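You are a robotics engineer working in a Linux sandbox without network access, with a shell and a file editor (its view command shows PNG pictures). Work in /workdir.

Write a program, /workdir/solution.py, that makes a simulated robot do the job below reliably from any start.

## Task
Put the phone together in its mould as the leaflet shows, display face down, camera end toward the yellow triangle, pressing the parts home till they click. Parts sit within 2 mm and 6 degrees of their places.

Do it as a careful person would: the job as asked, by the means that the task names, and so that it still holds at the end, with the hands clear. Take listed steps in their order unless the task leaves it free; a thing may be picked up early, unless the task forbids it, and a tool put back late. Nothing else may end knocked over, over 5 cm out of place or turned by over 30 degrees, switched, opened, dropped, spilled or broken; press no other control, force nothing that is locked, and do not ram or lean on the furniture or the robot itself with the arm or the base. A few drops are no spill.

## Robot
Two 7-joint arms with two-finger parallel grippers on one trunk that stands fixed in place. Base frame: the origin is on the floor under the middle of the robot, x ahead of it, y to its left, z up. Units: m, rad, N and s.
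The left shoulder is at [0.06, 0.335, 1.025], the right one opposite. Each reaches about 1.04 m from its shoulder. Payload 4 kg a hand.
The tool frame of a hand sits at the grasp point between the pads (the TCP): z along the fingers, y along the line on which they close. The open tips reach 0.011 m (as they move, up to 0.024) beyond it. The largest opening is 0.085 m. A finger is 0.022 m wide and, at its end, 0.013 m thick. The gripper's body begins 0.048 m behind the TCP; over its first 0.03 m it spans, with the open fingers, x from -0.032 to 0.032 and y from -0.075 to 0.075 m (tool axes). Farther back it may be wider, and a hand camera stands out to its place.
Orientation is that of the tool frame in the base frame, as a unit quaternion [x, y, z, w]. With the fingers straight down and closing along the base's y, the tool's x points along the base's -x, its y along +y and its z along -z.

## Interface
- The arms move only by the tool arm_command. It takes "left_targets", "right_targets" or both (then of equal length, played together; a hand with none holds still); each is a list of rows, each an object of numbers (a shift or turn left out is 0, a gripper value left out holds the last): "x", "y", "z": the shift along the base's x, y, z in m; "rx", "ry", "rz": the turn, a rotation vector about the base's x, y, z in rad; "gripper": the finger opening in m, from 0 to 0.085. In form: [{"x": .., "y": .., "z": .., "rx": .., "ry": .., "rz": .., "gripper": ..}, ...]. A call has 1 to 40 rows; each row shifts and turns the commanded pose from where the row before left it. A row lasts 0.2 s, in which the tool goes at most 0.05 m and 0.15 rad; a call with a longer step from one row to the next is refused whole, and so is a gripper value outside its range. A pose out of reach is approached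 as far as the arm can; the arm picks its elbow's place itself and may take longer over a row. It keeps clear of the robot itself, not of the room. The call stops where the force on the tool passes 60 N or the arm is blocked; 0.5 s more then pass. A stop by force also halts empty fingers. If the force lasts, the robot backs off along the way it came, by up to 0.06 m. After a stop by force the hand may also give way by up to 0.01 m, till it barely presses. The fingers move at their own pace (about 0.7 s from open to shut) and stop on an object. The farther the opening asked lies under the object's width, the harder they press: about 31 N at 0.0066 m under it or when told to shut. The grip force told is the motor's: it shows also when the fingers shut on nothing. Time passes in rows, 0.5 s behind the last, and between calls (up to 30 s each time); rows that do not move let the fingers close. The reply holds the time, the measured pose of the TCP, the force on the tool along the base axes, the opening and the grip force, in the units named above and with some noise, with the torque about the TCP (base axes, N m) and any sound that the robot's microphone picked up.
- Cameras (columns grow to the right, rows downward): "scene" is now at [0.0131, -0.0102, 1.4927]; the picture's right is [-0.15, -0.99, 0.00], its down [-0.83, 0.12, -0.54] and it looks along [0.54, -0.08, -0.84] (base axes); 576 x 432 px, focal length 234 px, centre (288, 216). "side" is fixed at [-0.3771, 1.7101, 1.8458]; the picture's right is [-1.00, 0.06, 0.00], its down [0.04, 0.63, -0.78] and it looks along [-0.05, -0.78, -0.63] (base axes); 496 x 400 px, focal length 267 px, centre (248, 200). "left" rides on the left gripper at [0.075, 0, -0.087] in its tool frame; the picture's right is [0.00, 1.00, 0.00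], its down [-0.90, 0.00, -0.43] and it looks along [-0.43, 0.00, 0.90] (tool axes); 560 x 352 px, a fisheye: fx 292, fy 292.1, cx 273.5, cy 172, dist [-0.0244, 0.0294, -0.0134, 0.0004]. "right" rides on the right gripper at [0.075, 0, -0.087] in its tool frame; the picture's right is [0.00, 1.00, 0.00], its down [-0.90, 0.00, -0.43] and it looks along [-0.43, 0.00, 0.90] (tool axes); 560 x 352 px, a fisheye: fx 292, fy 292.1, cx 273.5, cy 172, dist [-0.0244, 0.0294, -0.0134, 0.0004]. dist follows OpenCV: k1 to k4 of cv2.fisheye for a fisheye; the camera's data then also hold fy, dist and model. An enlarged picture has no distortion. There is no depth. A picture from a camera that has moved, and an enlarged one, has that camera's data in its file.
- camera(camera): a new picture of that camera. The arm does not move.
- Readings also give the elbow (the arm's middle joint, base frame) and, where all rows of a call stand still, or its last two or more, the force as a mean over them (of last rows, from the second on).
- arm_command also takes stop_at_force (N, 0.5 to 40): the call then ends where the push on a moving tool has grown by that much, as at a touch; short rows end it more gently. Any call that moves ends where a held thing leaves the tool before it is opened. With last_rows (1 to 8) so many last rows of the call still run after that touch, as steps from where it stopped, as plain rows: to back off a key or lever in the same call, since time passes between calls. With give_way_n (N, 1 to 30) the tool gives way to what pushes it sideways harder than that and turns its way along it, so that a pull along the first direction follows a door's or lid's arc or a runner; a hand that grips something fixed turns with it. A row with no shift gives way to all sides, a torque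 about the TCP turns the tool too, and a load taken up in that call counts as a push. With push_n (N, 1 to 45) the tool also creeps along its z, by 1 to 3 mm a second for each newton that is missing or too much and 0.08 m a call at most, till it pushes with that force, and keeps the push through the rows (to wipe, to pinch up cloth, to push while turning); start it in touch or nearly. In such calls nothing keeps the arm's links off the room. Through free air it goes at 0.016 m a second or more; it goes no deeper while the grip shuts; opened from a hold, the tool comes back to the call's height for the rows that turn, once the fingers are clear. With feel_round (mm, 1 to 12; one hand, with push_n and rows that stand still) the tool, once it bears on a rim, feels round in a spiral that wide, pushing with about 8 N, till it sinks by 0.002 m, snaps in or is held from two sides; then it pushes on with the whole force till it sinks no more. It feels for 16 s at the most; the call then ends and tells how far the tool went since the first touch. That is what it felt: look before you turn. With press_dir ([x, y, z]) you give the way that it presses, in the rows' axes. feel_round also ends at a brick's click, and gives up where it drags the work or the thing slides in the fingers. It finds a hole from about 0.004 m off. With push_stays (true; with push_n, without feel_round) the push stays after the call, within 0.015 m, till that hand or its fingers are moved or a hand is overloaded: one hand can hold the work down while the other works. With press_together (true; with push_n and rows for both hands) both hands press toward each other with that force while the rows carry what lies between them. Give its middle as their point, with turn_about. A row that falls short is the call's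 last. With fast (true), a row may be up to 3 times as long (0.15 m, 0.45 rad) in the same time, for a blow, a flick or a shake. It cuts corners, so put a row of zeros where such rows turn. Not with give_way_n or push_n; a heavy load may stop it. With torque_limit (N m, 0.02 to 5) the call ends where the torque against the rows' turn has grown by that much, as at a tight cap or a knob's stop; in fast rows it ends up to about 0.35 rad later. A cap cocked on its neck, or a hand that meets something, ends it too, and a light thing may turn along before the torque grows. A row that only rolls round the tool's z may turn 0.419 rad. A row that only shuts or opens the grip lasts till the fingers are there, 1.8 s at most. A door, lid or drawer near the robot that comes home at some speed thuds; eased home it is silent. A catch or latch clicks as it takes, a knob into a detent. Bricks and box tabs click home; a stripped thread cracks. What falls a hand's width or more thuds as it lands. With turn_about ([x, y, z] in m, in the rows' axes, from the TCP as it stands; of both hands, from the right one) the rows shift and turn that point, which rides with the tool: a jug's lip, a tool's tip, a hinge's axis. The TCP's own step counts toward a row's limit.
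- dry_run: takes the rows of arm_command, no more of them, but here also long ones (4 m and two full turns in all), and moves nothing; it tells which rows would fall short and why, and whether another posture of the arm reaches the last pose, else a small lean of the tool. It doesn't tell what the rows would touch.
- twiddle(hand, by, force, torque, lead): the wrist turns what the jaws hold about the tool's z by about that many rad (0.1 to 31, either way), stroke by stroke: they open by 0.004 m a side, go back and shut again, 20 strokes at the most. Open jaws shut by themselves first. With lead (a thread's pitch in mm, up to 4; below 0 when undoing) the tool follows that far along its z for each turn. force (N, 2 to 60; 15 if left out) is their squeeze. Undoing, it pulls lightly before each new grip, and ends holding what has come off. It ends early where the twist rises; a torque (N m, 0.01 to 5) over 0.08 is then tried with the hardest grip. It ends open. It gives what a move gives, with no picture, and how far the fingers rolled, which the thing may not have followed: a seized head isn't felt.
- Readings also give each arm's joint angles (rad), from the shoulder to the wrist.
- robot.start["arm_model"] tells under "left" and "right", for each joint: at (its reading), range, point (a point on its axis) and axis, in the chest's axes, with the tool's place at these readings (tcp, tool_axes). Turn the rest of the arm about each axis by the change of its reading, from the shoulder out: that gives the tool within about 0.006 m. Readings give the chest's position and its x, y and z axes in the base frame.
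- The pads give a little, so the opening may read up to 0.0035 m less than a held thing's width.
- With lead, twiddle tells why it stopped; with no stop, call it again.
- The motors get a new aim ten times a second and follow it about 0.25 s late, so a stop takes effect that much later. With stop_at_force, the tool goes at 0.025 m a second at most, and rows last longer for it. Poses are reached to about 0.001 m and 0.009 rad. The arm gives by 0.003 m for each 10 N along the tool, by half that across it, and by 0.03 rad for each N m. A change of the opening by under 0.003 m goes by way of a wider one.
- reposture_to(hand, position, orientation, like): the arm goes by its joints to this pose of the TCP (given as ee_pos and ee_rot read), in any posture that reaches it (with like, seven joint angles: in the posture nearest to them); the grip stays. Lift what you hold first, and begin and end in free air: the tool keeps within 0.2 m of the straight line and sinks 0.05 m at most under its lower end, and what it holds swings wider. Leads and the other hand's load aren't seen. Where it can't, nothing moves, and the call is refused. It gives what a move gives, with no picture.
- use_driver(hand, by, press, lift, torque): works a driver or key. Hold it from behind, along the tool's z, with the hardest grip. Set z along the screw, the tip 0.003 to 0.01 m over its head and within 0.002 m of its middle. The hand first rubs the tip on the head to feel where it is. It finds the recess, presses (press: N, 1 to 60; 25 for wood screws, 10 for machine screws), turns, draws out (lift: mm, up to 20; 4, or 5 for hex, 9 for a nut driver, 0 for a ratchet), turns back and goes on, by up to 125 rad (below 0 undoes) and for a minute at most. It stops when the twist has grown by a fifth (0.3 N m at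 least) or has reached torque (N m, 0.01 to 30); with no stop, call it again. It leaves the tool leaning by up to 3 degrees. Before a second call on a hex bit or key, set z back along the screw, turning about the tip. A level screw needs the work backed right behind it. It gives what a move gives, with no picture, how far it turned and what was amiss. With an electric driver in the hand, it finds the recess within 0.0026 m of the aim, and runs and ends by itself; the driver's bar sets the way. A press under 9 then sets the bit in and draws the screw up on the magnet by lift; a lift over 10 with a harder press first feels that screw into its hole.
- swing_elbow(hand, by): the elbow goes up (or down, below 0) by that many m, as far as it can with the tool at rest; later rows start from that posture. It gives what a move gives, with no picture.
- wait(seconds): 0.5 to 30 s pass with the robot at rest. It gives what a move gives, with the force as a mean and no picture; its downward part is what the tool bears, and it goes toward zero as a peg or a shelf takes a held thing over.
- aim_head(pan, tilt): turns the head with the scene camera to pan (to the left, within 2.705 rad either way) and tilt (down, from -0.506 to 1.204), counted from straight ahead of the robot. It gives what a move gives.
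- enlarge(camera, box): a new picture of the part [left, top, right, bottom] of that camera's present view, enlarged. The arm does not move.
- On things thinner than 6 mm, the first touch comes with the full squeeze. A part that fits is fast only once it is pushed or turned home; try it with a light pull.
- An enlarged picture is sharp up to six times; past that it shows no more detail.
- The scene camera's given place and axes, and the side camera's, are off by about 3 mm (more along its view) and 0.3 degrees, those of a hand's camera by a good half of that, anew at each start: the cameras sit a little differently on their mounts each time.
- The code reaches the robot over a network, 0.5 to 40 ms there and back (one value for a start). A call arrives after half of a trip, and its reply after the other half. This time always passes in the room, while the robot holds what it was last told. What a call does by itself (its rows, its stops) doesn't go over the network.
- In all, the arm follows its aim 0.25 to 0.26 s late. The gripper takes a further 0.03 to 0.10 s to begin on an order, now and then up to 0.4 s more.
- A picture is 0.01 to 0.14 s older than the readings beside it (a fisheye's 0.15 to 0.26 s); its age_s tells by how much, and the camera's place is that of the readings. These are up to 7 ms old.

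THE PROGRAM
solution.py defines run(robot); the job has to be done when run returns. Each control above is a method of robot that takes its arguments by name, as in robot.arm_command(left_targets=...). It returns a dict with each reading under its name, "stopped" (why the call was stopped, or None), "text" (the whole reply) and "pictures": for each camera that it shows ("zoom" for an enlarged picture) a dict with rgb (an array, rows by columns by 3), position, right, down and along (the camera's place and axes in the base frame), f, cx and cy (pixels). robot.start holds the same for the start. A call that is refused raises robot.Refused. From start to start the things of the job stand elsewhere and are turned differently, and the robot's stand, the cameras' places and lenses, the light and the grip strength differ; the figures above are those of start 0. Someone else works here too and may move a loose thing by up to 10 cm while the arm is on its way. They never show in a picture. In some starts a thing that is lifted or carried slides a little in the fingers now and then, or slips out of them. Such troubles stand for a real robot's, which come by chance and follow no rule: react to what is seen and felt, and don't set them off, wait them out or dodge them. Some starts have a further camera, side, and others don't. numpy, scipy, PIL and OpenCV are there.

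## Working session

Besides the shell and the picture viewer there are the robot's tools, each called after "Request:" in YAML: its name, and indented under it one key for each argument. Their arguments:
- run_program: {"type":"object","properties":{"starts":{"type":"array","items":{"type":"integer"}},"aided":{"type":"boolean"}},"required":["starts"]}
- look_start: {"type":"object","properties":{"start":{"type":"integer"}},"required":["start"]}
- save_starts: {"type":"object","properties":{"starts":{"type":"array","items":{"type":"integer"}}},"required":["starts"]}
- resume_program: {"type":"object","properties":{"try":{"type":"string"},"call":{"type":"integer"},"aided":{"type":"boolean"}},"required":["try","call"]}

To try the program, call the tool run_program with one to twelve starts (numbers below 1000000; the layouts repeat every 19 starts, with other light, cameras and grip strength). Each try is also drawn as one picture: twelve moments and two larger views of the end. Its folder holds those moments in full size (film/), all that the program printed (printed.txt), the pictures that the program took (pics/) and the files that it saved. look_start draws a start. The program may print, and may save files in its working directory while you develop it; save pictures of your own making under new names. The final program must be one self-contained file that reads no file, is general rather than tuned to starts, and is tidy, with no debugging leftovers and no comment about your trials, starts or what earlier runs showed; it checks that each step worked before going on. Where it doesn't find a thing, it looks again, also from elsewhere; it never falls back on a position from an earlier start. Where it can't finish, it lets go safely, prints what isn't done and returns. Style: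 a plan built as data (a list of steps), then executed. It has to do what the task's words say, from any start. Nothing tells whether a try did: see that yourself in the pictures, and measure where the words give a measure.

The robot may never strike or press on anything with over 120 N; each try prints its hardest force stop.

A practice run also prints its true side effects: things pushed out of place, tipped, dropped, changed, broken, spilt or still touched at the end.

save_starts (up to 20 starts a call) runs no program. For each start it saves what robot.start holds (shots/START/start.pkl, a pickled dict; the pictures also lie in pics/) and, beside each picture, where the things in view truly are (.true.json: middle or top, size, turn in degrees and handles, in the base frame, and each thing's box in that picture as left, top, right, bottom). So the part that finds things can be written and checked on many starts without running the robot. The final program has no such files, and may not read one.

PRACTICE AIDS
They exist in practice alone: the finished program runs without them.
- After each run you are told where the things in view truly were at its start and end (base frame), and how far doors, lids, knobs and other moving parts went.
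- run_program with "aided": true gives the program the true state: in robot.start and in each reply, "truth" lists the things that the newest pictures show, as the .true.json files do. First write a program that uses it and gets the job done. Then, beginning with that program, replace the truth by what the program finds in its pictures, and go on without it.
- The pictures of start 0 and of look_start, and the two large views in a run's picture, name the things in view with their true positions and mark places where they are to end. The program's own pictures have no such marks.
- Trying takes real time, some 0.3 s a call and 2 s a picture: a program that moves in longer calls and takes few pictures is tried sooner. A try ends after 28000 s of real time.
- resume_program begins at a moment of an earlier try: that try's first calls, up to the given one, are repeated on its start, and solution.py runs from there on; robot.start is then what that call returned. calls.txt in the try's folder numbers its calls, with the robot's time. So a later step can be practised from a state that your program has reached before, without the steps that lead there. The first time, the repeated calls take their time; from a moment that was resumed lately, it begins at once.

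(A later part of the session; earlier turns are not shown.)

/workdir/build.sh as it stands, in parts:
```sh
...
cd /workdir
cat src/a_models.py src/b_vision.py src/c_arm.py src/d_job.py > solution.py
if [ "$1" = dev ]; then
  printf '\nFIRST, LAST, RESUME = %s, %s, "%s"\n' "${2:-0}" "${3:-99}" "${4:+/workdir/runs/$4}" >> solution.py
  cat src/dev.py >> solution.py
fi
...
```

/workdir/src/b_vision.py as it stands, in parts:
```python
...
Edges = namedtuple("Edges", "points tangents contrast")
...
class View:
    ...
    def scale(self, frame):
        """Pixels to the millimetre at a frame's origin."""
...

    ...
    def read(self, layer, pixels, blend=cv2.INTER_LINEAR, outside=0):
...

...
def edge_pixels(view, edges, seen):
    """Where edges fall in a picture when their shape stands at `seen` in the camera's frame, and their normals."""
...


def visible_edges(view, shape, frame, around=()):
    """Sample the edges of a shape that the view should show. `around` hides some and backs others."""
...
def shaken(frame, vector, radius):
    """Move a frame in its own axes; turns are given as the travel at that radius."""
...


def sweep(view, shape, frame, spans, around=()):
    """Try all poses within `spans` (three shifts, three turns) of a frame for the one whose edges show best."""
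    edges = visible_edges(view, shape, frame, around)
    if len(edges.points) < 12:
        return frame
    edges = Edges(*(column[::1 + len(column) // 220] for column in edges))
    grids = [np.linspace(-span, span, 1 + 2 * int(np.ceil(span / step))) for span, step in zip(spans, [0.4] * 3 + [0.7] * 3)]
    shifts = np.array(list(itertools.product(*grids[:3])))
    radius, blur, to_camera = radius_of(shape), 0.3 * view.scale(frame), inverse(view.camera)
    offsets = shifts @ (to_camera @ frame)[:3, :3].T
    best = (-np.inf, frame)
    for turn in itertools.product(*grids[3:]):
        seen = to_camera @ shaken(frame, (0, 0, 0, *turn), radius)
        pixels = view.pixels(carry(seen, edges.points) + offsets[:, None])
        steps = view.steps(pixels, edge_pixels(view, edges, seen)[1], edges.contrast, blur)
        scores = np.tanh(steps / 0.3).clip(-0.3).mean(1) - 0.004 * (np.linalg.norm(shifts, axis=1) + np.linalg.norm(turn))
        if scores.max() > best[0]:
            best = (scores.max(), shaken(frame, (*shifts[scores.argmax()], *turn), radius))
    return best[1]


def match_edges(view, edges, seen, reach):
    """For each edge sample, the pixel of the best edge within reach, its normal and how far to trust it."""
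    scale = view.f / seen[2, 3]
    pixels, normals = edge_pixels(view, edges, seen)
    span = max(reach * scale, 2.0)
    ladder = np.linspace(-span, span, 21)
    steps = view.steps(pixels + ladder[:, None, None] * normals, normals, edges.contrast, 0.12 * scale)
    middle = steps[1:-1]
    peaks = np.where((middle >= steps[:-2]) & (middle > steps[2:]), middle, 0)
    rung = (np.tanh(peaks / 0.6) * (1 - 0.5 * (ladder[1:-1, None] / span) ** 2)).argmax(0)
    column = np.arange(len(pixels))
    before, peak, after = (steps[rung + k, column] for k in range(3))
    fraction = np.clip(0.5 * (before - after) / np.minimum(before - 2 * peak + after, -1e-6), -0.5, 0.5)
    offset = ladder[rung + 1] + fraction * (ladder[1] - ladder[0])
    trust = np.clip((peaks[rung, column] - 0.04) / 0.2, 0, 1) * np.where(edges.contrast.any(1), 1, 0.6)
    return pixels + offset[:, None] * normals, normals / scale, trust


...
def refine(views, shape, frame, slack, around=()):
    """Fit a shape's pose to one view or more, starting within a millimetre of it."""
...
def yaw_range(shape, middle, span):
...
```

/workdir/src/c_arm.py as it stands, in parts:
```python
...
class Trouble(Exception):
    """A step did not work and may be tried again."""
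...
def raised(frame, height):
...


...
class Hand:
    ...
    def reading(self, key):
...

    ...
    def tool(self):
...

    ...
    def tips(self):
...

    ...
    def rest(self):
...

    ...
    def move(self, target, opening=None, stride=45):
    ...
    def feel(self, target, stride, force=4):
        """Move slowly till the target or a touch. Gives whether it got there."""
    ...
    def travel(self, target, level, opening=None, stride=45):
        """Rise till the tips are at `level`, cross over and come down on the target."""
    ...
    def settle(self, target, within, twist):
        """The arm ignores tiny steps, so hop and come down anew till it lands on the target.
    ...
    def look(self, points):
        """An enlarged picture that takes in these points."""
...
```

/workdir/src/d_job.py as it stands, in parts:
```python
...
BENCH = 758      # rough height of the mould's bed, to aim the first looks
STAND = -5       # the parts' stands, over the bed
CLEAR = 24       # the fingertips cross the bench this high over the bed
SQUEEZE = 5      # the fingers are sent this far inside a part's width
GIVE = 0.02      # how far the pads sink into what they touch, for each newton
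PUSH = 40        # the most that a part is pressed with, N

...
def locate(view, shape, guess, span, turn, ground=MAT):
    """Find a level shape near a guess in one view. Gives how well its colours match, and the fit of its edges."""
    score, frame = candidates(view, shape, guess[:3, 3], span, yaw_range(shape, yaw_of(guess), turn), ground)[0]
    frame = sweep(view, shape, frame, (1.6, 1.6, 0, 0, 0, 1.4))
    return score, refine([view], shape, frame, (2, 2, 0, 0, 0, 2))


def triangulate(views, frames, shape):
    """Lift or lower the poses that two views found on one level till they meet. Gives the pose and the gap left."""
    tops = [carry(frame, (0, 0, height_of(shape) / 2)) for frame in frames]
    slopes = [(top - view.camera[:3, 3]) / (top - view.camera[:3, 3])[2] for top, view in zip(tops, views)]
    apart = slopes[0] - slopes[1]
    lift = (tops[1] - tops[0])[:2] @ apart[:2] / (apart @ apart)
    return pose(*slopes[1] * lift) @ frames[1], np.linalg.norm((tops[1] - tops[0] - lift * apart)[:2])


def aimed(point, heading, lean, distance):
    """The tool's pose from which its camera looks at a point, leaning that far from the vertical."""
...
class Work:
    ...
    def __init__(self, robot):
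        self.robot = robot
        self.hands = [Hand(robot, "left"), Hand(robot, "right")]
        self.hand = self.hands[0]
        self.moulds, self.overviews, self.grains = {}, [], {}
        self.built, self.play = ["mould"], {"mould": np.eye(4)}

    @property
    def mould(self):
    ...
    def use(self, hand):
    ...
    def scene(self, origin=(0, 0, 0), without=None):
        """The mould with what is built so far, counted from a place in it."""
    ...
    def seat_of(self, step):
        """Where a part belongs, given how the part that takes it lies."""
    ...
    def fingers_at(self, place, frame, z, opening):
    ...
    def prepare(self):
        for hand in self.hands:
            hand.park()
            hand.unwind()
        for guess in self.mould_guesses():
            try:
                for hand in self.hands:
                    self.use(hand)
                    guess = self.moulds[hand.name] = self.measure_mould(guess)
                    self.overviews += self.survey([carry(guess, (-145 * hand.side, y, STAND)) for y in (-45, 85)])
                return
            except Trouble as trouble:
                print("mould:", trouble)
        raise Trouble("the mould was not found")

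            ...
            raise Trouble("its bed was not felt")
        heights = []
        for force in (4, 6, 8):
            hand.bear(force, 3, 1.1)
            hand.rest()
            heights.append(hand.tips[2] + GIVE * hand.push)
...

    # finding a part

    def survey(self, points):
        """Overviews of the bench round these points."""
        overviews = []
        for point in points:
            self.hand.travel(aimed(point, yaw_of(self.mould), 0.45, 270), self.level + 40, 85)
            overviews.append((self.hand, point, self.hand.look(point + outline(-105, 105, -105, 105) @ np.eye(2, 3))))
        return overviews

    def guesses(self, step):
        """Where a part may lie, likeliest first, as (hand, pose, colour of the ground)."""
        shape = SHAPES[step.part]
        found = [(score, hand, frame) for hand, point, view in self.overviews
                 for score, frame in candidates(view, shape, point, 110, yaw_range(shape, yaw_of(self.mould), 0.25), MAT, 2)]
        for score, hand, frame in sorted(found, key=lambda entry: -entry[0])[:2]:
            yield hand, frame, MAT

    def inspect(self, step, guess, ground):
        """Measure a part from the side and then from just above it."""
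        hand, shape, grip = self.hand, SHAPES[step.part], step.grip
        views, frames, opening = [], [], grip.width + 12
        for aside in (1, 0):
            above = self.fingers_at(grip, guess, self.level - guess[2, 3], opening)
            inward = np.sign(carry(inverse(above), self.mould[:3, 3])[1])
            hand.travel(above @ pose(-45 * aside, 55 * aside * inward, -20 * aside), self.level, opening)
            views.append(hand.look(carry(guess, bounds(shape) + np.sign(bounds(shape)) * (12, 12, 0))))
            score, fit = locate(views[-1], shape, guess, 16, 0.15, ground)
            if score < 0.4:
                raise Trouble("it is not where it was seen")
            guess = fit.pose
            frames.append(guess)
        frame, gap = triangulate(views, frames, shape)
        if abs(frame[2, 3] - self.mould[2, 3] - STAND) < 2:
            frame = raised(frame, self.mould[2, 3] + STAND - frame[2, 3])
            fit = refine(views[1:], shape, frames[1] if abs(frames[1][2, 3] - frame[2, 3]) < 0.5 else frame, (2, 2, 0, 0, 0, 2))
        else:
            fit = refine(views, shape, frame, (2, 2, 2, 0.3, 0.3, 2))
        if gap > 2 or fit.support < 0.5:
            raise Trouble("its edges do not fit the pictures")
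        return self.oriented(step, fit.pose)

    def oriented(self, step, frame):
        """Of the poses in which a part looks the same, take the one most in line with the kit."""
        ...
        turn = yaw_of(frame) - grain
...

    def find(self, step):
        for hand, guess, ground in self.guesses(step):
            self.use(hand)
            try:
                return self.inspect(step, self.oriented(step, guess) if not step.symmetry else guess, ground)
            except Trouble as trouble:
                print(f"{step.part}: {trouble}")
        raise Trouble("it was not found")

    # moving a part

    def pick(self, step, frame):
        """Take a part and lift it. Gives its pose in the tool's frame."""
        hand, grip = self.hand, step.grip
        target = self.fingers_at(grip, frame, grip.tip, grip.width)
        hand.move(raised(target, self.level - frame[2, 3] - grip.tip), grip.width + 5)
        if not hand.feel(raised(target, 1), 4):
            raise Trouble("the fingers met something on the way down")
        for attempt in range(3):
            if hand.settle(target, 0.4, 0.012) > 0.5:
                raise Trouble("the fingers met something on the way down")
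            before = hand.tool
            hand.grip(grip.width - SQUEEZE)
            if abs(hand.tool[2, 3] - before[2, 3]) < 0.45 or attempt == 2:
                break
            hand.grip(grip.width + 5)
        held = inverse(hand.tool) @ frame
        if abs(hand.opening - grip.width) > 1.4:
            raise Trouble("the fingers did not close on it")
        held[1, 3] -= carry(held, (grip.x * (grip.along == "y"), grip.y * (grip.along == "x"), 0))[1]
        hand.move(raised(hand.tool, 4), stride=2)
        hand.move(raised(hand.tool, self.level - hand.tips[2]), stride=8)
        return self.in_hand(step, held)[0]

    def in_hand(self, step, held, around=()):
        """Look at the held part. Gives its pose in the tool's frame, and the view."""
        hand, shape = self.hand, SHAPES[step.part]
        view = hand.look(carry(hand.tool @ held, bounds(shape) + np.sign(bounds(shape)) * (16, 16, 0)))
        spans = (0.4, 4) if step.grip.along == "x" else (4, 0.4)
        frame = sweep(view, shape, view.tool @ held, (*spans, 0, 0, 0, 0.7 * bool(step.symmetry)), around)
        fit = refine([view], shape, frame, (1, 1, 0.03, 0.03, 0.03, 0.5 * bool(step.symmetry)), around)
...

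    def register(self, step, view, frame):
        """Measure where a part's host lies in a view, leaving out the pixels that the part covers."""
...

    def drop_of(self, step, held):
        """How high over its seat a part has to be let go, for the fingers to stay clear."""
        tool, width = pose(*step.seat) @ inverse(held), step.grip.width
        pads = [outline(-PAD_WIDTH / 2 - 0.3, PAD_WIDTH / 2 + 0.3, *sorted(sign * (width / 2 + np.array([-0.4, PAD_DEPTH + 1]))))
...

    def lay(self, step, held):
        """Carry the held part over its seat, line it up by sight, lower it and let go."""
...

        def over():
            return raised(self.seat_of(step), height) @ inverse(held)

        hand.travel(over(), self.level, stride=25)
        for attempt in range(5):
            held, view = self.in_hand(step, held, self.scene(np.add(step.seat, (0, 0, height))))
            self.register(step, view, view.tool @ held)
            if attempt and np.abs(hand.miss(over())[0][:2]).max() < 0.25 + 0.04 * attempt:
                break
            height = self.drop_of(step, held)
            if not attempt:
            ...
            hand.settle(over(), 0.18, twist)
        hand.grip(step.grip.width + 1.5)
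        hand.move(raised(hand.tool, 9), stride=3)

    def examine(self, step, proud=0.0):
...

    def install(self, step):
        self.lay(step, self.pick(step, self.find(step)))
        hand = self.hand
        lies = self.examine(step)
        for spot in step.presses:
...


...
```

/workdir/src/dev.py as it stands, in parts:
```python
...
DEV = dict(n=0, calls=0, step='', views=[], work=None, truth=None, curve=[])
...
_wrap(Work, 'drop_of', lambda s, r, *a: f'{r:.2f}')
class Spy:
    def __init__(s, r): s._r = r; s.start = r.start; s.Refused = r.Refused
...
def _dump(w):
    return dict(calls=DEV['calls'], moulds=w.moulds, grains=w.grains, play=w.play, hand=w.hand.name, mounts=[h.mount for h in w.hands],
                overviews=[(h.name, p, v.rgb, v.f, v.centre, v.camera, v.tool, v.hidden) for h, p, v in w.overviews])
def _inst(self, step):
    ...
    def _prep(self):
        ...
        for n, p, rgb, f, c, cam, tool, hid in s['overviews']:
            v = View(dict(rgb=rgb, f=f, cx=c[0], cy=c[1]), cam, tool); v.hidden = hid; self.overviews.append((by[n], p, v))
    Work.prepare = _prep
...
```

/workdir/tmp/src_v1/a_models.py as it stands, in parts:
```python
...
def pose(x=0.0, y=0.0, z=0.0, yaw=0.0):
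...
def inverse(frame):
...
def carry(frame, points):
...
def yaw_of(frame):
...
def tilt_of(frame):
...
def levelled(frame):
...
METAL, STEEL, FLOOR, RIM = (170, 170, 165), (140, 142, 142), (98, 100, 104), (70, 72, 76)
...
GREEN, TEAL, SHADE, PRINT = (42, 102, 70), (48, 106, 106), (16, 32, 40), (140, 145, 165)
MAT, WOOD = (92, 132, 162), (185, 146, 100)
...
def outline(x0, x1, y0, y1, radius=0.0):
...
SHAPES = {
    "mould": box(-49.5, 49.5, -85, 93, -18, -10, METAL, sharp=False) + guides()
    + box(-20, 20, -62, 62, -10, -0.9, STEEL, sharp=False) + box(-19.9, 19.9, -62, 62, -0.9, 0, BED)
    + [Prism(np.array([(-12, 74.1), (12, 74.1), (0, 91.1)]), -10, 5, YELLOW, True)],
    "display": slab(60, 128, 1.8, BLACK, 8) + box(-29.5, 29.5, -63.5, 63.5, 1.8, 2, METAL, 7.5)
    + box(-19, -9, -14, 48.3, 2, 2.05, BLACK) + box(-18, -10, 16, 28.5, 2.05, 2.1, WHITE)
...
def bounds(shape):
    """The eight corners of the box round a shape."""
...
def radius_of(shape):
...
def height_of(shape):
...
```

View /workdir/tmp/m.png

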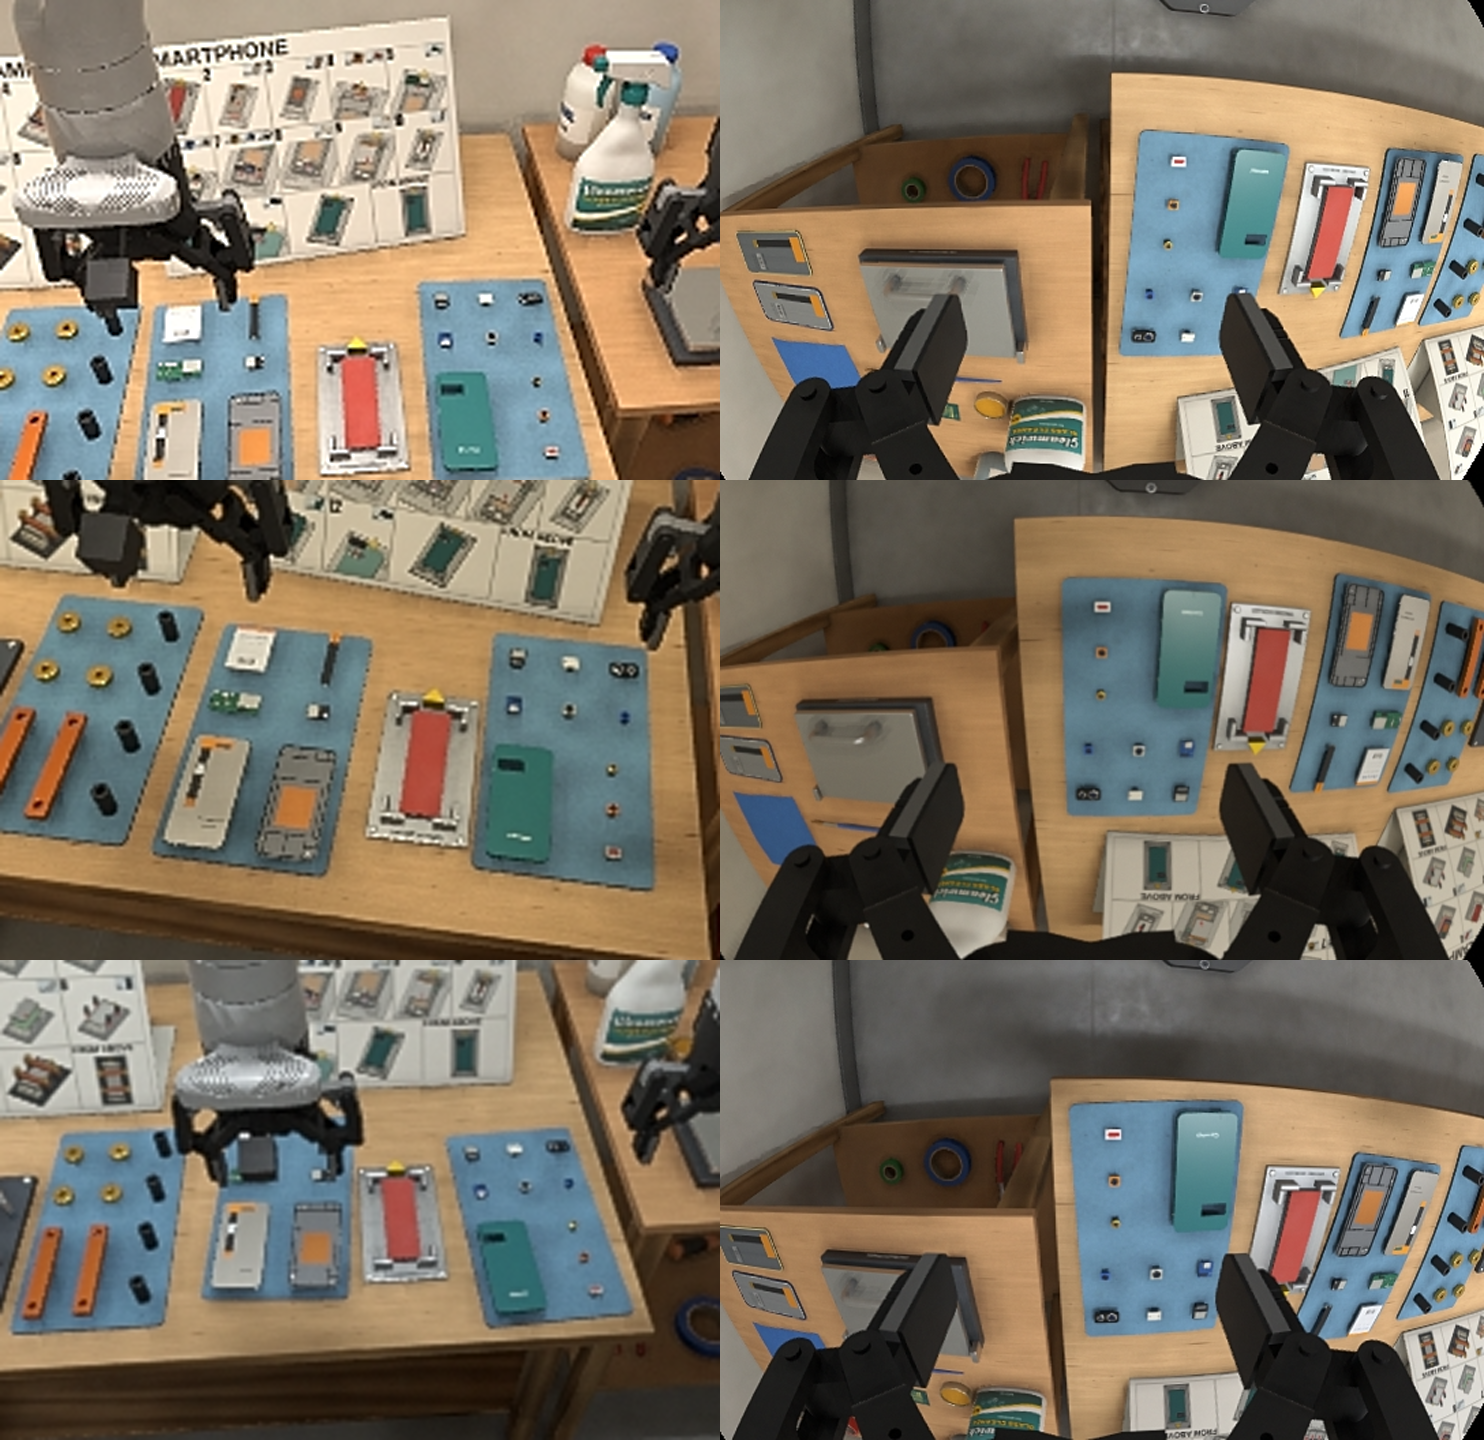

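```bash
cd /workdir && cp -r src tmp/src_v2 && python3 - <<'E'
import re
p='src/b_vision.py'; s=open(p).read()
a=s.index('def sweep('); b=s.index('def match_edges')
s=s[:a]+'''def sweep(views, shape, frame, spans, around=(), grain=0.4):
    """Try all poses within `spans` (three shifts, three turns) of a frame for the one whose edges show best."""
    edges = [visible_edges(view, shape, frame, around) for view in views]
    thinning = 1 + sum(len(e.points) for e in edges) // 240
    seeing = [(view, Edges(*(column[::thinning] for column in e))) for view, e in zip(views, edges) if len(e.points) >= 12]
    grids = [np.linspace(-span, span, 1 + 2 * int(np.ceil(span / step - 0.01))) for span, step in zip(spans, np.repeat((grain, 1.75 * grain), 3))]
    shifts, radius = np.array(list(itertools.product(*grids[:3]))), radius_of(shape)
    best = (-np.inf, frame)
    for turn in itertools.product(*grids[3:]):
        scores = -0.0016 / grain * (np.linalg.norm(shifts, axis=1) + np.linalg.norm(turn))
        for view, sample in seeing:
            start = inverse(view.camera) @ frame
            seen = shaken(start, (0, 0, 0, *turn), radius)
            pixels = view.pixels(carry(seen, sample.points) + (shifts @ start[:3, :3].T)[:, None])
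            steps = view.steps(pixels, edge_pixels(view, sample, seen)[1], sample.contrast, 0.75 * grain * view.scale(frame))
            scores = scores + np.tanh(steps / 0.3).clip(-0.3).mean(1) / len(seeing)
        if scores.max() > best[0]:
            best = (scores.max(), shaken(frame, (*shifts[scores.argmax()], *turn), radius))
    return best[1]


'''+s[b:]
open(p,'w').write(s)

p='src/d_job.py'; s=open(p).read()
s=s.replace('sweep(view, ','sweep([view], ')
s=s.replace('''STAND = -5       # the parts' stands, over the bed
''','''STAND = -5       # the parts' stands, over the bed
LEVELS = (STAND, -10, -15, -18)      # these, the mould's plate, the mats and the table
GROUNDS = (MAT, WOOD, METAL, FLOOR, TEAL)
TRIES = 7        # for each part
''')
s=s.replace('''        self.built, self.play = ["mould"], {"mould": np.eye(4)}
''','''        self.built, self.play = ["mould"], {"mould": np.eye(4)}
        self.last_seen = self.held = None
''')
s=s.replace('''self.moulds, self.overviews, self.grains = {}, [], {}''','''self.moulds, self.overviews, self.grains = {}, {}, {}''')
s=s.replace('''                    self.overviews += self.survey([carry(guess, (-145 * hand.side, y, STAND)) for y in (-45, 85)])
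''','''                    self.survey_board()
''')
a=s.index('    # finding a part'); b=s.index('    def oriented(')
s=s[:a]+'''    # finding a part

    def survey(self, points):
        """Overviews of the bench round these points."""
        overviews = []
        for point in points:
            self.hand.travel(aimed(point, yaw_of(self.mould), 0.45, 270), self.level + 40, 85)
            overviews.append((self.hand, point, self.hand.look(point + outline(-105, 105, -105, 105) @ np.eye(2, 3))))
        return overviews

    def beside_mould(self, *places):
        """Points on the hand's own side of the mould."""
        return [carry(self.mould, (-out * self.hand.side, y, STAND)) for out, y in places]

    def survey_board(self):
        self.overviews[self.hand.name] = self.survey(self.beside_mould((145, -45), (145, 85)))
        return self.overviews[self.hand.name]

    def guesses(self, step):
        """Where a part may lie, as (hand, pose, colour of the ground): first where it was, then ever farther."""
        shape, yaw = SHAPES[step.part], yaw_of(self.mould)
        if self.last_seen is None:
            yield from likeliest(shape, sum(self.overviews.values(), []), 110, yaw, 0.25, [MAT], 1)
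        if self.last_seen is not None:
            near = self.survey([np.append(self.last_seen[:2, 3], self.mould[2, 3] + STAND)])
            yield from likeliest(shape, near, 45, yaw_of(self.last_seen), 0.5, GROUNDS, 2)
            yield from likeliest(shape, near, 110, yaw, np.pi / (step.symmetry or 100), GROUNDS, 2)
        for hand in sorted(self.hands, key=lambda other: other is not self.hand):
            self.use(hand)
            around = self.survey_board() + self.survey(self.beside_mould((0, 0), (60, 150), (60, -120), (270, 20)))
            yield from likeliest(shape, around, 110, yaw, np.pi / (step.symmetry or 100), GROUNDS, 3)

    def sight(self, step, guess, ground):
        """Look at a part from the side and from just above it. Gives the views and the level pose that they agree on."""
        hand, shape, grip = self.hand, SHAPES[step.part], step.grip
        views, frames, opening = [], [], grip.width + 12
        level = max(self.level, guess[2, 3] + 26)
        for aside in (1, 0):
            above = self.fingers_at(grip, guess, level - guess[2, 3], opening)
            inward = 1 if carry(inverse(above), self.mould[:3, 3])[1] > 0 else -1
            hand.travel(above @ pose(-45 * aside, 55 * aside * inward, -20 * aside), level, opening)
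            views.append(hand.look(carry(guess, bounds(shape) + np.sign(bounds(shape)) * (14, 14, 0))))
            score, fit = locate(views[-1], shape, guess, 18, 0.15, ground)
            if score < 0.35:
                raise Trouble("it is not where it was seen")
            guess = fit.pose
            frames.append(guess)
        return views, *triangulate(views, frames, shape)

    def inspect(self, step, guess, ground):
        """Measure how a part lies."""
        shape = SHAPES[step.part]
        views, frame, gap = self.sight(step, guess, ground)
        if 4 < abs(frame[2, 3] - guess[2, 3]) < 30 and gap < 6:
            views, frame, gap = self.sight(step, frame, ground)
        if gap > 6 or not -22 < frame[2, 3] - self.mould[2, 3] < 25:
            raise Trouble("the views of it do not agree")
        fit = refine(views, shape, frame, (2, 2, 2, 0, 0, 2))
        if fit.support < 0.62 or self.last_seen is not None:
            lean = min(0.5 * radius_of(shape), 10)
            frame = sweep(views, shape, frame, (3, 3, 3, lean, lean, 1.75 * bool(step.symmetry)), grain=1)
            frame = sweep(views, shape, frame, (0.8, 0.8, 0.8, 1.4, 1.4, 0.7 * bool(step.symmetry)))
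            tilted = refine(views, shape, frame, (1, 1, 1, 1, 1, bool(step.symmetry)))
            if tilted.support > fit.support + 0.05:
                fit = tilted
        if fit.support < 0.5:
            raise Trouble("its edges do not fit the pictures")
        rise = min(np.add(LEVELS, self.mould[2, 3] - fit.pose[2, 3]), key=abs)
        if abs(rise) < 1.5 and tilt_of(fit.pose) * radius_of(shape) < 1:
            ray = carry(fit.pose, (0, 0, height_of(shape))) - views[1].camera[:3, 3]
            fit = refine(views[1:], shape, pose(*ray * rise / ray[2]) @ levelled(fit.pose), (2, 2, 0, 0, 0, 2))
        return self.oriented(step, fit.pose)

'''+s[b:]
s=s.replace('''def triangulate(''','''def likeliest(shape, overviews, span, yaw, turn, grounds, count):
    """The places in the overviews that look most like a shape, as (hand, pose, colour of the ground)."""
    found = sorted(((score, hand, frame, ground) for hand, point, view in overviews for ground in grounds
                    for score, frame in candidates(view, shape, point, span, yaw_range(shape, yaw, turn), ground, count)),
                   key=lambda entry: -entry[0])
    places = []
    for score, hand, frame, ground in found:
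        if score > 0.3 and all(np.linalg.norm(frame[:2, 3] - other[:2, 3]) > 12 for _, other, _ in places):
            places.append((hand, frame, ground))
    return places[:count]


def triangulate(''')
a=s.index('    def find(self'); b=s.index('    def in_hand(')
s=s[:a]+'''    def find(self, step):
        for hand, guess, ground in self.guesses(step):
            self.use(hand)
            try:
                self.last_seen = self.inspect(step, self.oriented(step, guess), ground)
                return self.last_seen
            except Trouble as trouble:
                print(f"{step.part}: {trouble}")
                self.last_seen = guess if self.last_seen is None else self.last_seen
        raise Trouble("it was not found")

    # moving a part

    def pick(self, step, frame):
        """Take a part and lift it."""
        hand, grip = self.hand, step.grip
        target = self.fingers_at(grip, frame, grip.tip, grip.width)
        hand.move(raised(target, max(self.level - frame[2, 3], 20) - grip.tip), grip.width + 5)
        hand.feel(raised(target, 1), 4)
        for attempt in range(3):
            if hand.settle(target, 0.4, 0.012) > max(1.6 - grip.tip, 0.8):
                raise Trouble("the fingers met something on the way down")
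            before = hand.tool
            hand.grip(grip.width - SQUEEZE)
            if abs(hand.tool[2, 3] - before[2, 3]) < 0.45 or hand.push > 2.5 or attempt == 2:
                break
            hand.grip(grip.width + 5)
        held = inverse(hand.tool) @ frame
        if abs(hand.opening - grip.width) > 1.4:
            hand.grip(hand.opening + 5)
            raise Trouble("the fingers did not close on it")
        held[1, 3] -= carry(held, (grip.x * (grip.along == "y"), grip.y * (grip.along == "x"), 0))[1]
        self.held = held
        hand.move(raised(hand.tool, 4), stride=2)
        hand.move(raised(hand.tool, self.level - hand.tips[2]), stride=8)
        self.in_hand(step)

    def let_go(self):
        """After trouble: set a part that is still held down where it was taken, and lift the hand clear."""
        hand, held, self.held = self.hand, self.held, None
        if held is not None:
            try:
                hand.rest()
                if hand.reading("finger_force") > 4 and hand.opening > 3:
                    hand.travel(raised(self.last_seen, 1) @ inverse(held), self.level, stride=25)
                    hand.grip(hand.opening + 4)
            except Trouble as trouble:
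                print(trouble)
            self.last_seen = hand.tool @ held
        hand.move(raised(hand.tool, max(self.level - hand.tips[2], 5)), stride=8)

'''+s[b:]
a=s.index('    def in_hand('); b=s.index('    def register(')
s=s[:a]+'''    def in_hand(self, step, around=()):
        """Measure how the held part sits between the fingers. Gives the view."""
        hand, shape = self.hand, SHAPES[step.part]
        view = hand.look(carry(hand.tool @ self.held, bounds(shape) + np.sign(bounds(shape)) * (16, 16, 0)))
        spans = (0.4, 4) if step.grip.along == "x" else (4, 0.4)
        frame = sweep([view], shape, view.tool @ self.held, (*spans, 0, 0, 0, 0.7 * bool(step.symmetry)), around)
        fit = refine([view], shape, frame, (1, 1, 0.03, 0.03, 0.03, 0.5 * bool(step.symmetry)), around)
        if fit.support < 0.4:
            raise Trouble("it is not seen between the fingers")
        self.held = inverse(view.tool) @ fit.pose
        return view

'''+s[b:]
s=s.replace('''    def drop_of(self, step, held):''','''    def drop_of(self, step):''').replace('pose(*step.seat) @ inverse(held), step.grip.width','pose(*step.seat) @ inverse(self.held), step.grip.width')
s=s.replace('def lay(self, step, held):','def lay(self, step):').replace('height) @ inverse(held)\n','height) @ inverse(self.held)\n')
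s=s.replace('''            held, view = self.in_hand(step, held, self.scene(np.add(step.seat, (0, 0, height))))
            self.register(step, view, view.tool @ held)''','''            view = self.in_hand(step, self.scene(np.add(step.seat, (0, 0, height))))
            self.register(step, view, view.tool @ self.held)''').replace('self.drop_of(step, held)','self.drop_of(step)')
s=s.replace('''        hand.grip(step.grip.width + 1.5)
''','''        hand.grip(step.grip.width + 1.5)
        self.last_seen, self.held = self.seat_of(step), None
''')
s=s.replace('''    def install(self, step):
        self.lay(step, self.pick(step, self.find(step)))
        hand = self.hand
''','''    def at_seat(self, step, frame):
        """Whether a part lies so near its seat that pressing should bring it home."""
        lies = inverse(self.seat_of(step)) @ frame
        return np.hypot(*lies[:2, 3]) < 1.5 and lies[2, 3] < 3 and (not step.symmetry or abs(yaw_of(lies)) * radius_of(SHAPES[step.part]) < 1.5)

    def install(self, step):
        self.last_seen, stuck = None, False
        for _ in range(TRIES):
            try:
                frame = self.find(step)
                if stuck or not self.at_seat(step, frame):
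                    stuck = False
                    self.pick(step, frame)
                    self.lay(step)
                stuck = True
                return self.fasten(step)
            except Trouble as trouble:
                print(f"{step.part}: {trouble}")
                self.let_go()
        raise Trouble(f"the {step.part} could not be put in")

    def fasten(self, step):
        hand = self.hand
''')
open(p,'w').write(s)

p='src/dev.py'; s=open(p).read()
s=s.replace("for h, p, v in w.overviews])","for h, p, v in sum(w.overviews.values(), [])])").replace("self.overviews.append((by[n], p, v))","self.overviews.setdefault(n, []).append((by[n], p, v))")
s=s.replace("class Spy:",'''_likeliest = likeliest
_cands = candidates
def candidates(*a, **k):
    r = _cands(*a, **k); DEV.setdefault('sc', []).extend((round(s, 2), tuple(int(v) for v in carry(inverse(DEV['work'].moulds.get(DEV['work'].hand.name, np.eye(4))), f[:3, 3])[:2])) for s, f in r); return r
def likeliest(*a, **k):
    DEV['sc'] = []; t = time.time(); r = _likeliest(*a, **k); print('    likeliest', sorted(DEV['sc'], reverse=True)[:5], f'{time.time()-t:.0f}s'); return r
_tri = triangulate
def triangulate(*a):
    r = _tri(*a); print(f"      tri z {r[0][2,3]-DEV['work'].mould[2,3]:.1f} gap {r[1]:.1f}"); return r
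class Spy:''')
open(p,'w').write(s)
E
./build.sh dev 0 99 016_start0
```

```text
1176 solution.py
```

Request:
resume_program:
  try: "016_start0"
  call: 89
  aided: true

```text
start 0: the program ran to its end; ended at 3138 s after 1752 calls; force stops 0; side effects: none; picture: runs/024_start0/film.png
truly, at the start (base frame, m): cleaned display middle [0.438, 0.174, 0.754], turned -89.0 degrees; earpiece middle [0.421, -0.223, 0.755], turned -89.0 degrees; selfie camera middle [0.469, -0.222, 0.755], turned -89.0 degrees; vibration motor middle [0.517, -0.221, 0.755], turned -89.0 degrees; middle frame middle [0.439, 0.084, 0.755], turned -89.0 degrees; main board middle [0.548, 0.175, 0.754], turned -89.0 degrees; board cover middle [0.549, 0.085, 0.754], turned -89.0 degrees; small battery middle [0.622, 0.176, 0.755], turned -89.0 degrees; link cable middle [0.623, 0.086, 0.755], turned -89.0 degrees; phone back middle [0.463, -0.132, 0.756], turned -89.0 degrees; charging board middle [0.583, -0.116, 0.755], turned -89.0 degrees; main camera middle [0.584, -0.174, 0.755], turned -89.0 degrees; wide camera middle [0.585, -0.232, 0.755], turned -89.0 degrees; loudspeaker middle [0.647, -0.115, 0.755], turned -89.0 degrees; port cover middle [0.648, -0.173, 0.755], turned -89.0 degrees; lens cover middle [0.649, -0.231, 0.754], turned -89.0 degrees
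truly, at the end (base frame, m): cleaned display middle [0.505, -0.015, 0.759], turned -90.0 degrees; earpiece middle [0.561, -0.015, 0.764], turned -90.0 degrees; selfie camera middle [0.561, -0.029, 0.764], turned -90.0 degrees; vibration motor middle [0.461, -0.037, 0.764], turned -91.0 degrees; middle frame middle [0.505, -0.015, 0.762], turned -90.0 degrees; main board middle [0.541, -0.015, 0.763], turned -90.0 degrees; board cover middle [0.545, -0.03, 0.765], turned -84.0 degrees; small battery middle [0.497, -0.013, 0.765], turned -90.0 degrees; link cable middle [0.623, 0.073, 0.747], turned 91.0 degrees; phone back middle [0.463, -0.132, 0.756], turned -89.0 degrees; charging board middle [0.455, -0.019, 0.763], turned -90.0 degrees; main camera middle [0.543, 0.004, 0.765], turned -91.0 degrees; wide camera middle [0.543, -0.01, 0.765], turned -90.0 degrees; loudspeaker middle [0.455, 0.001, 0.765], turned -90.0 degrees; port cover middle [0.451, -0.019, 0.766], turned -85.0 degrees; lens cover middle [0.649, -0.231, 0.754], turned -89.0 degrees
link cable: it was not found
link cable: its edges do not fit the pictures
link cable: the views of it do not agree
link cable: its edges do not fit the pictures
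link cable: its edges do not fit the pictures
link cable: the views of it do not agree
link cable: it is not where it was seen
link cable: its edges do not fit the pictures
link cable: its edges do not fit the pictures
link cable: the views of it do not agree
link cable: its edges do not fit the pictures
link cable: it was not found
Traceback (most recent call last):
<run_path>.Trouble: the link cable could not be put in
== done link cable calls 775 real 3987s
```

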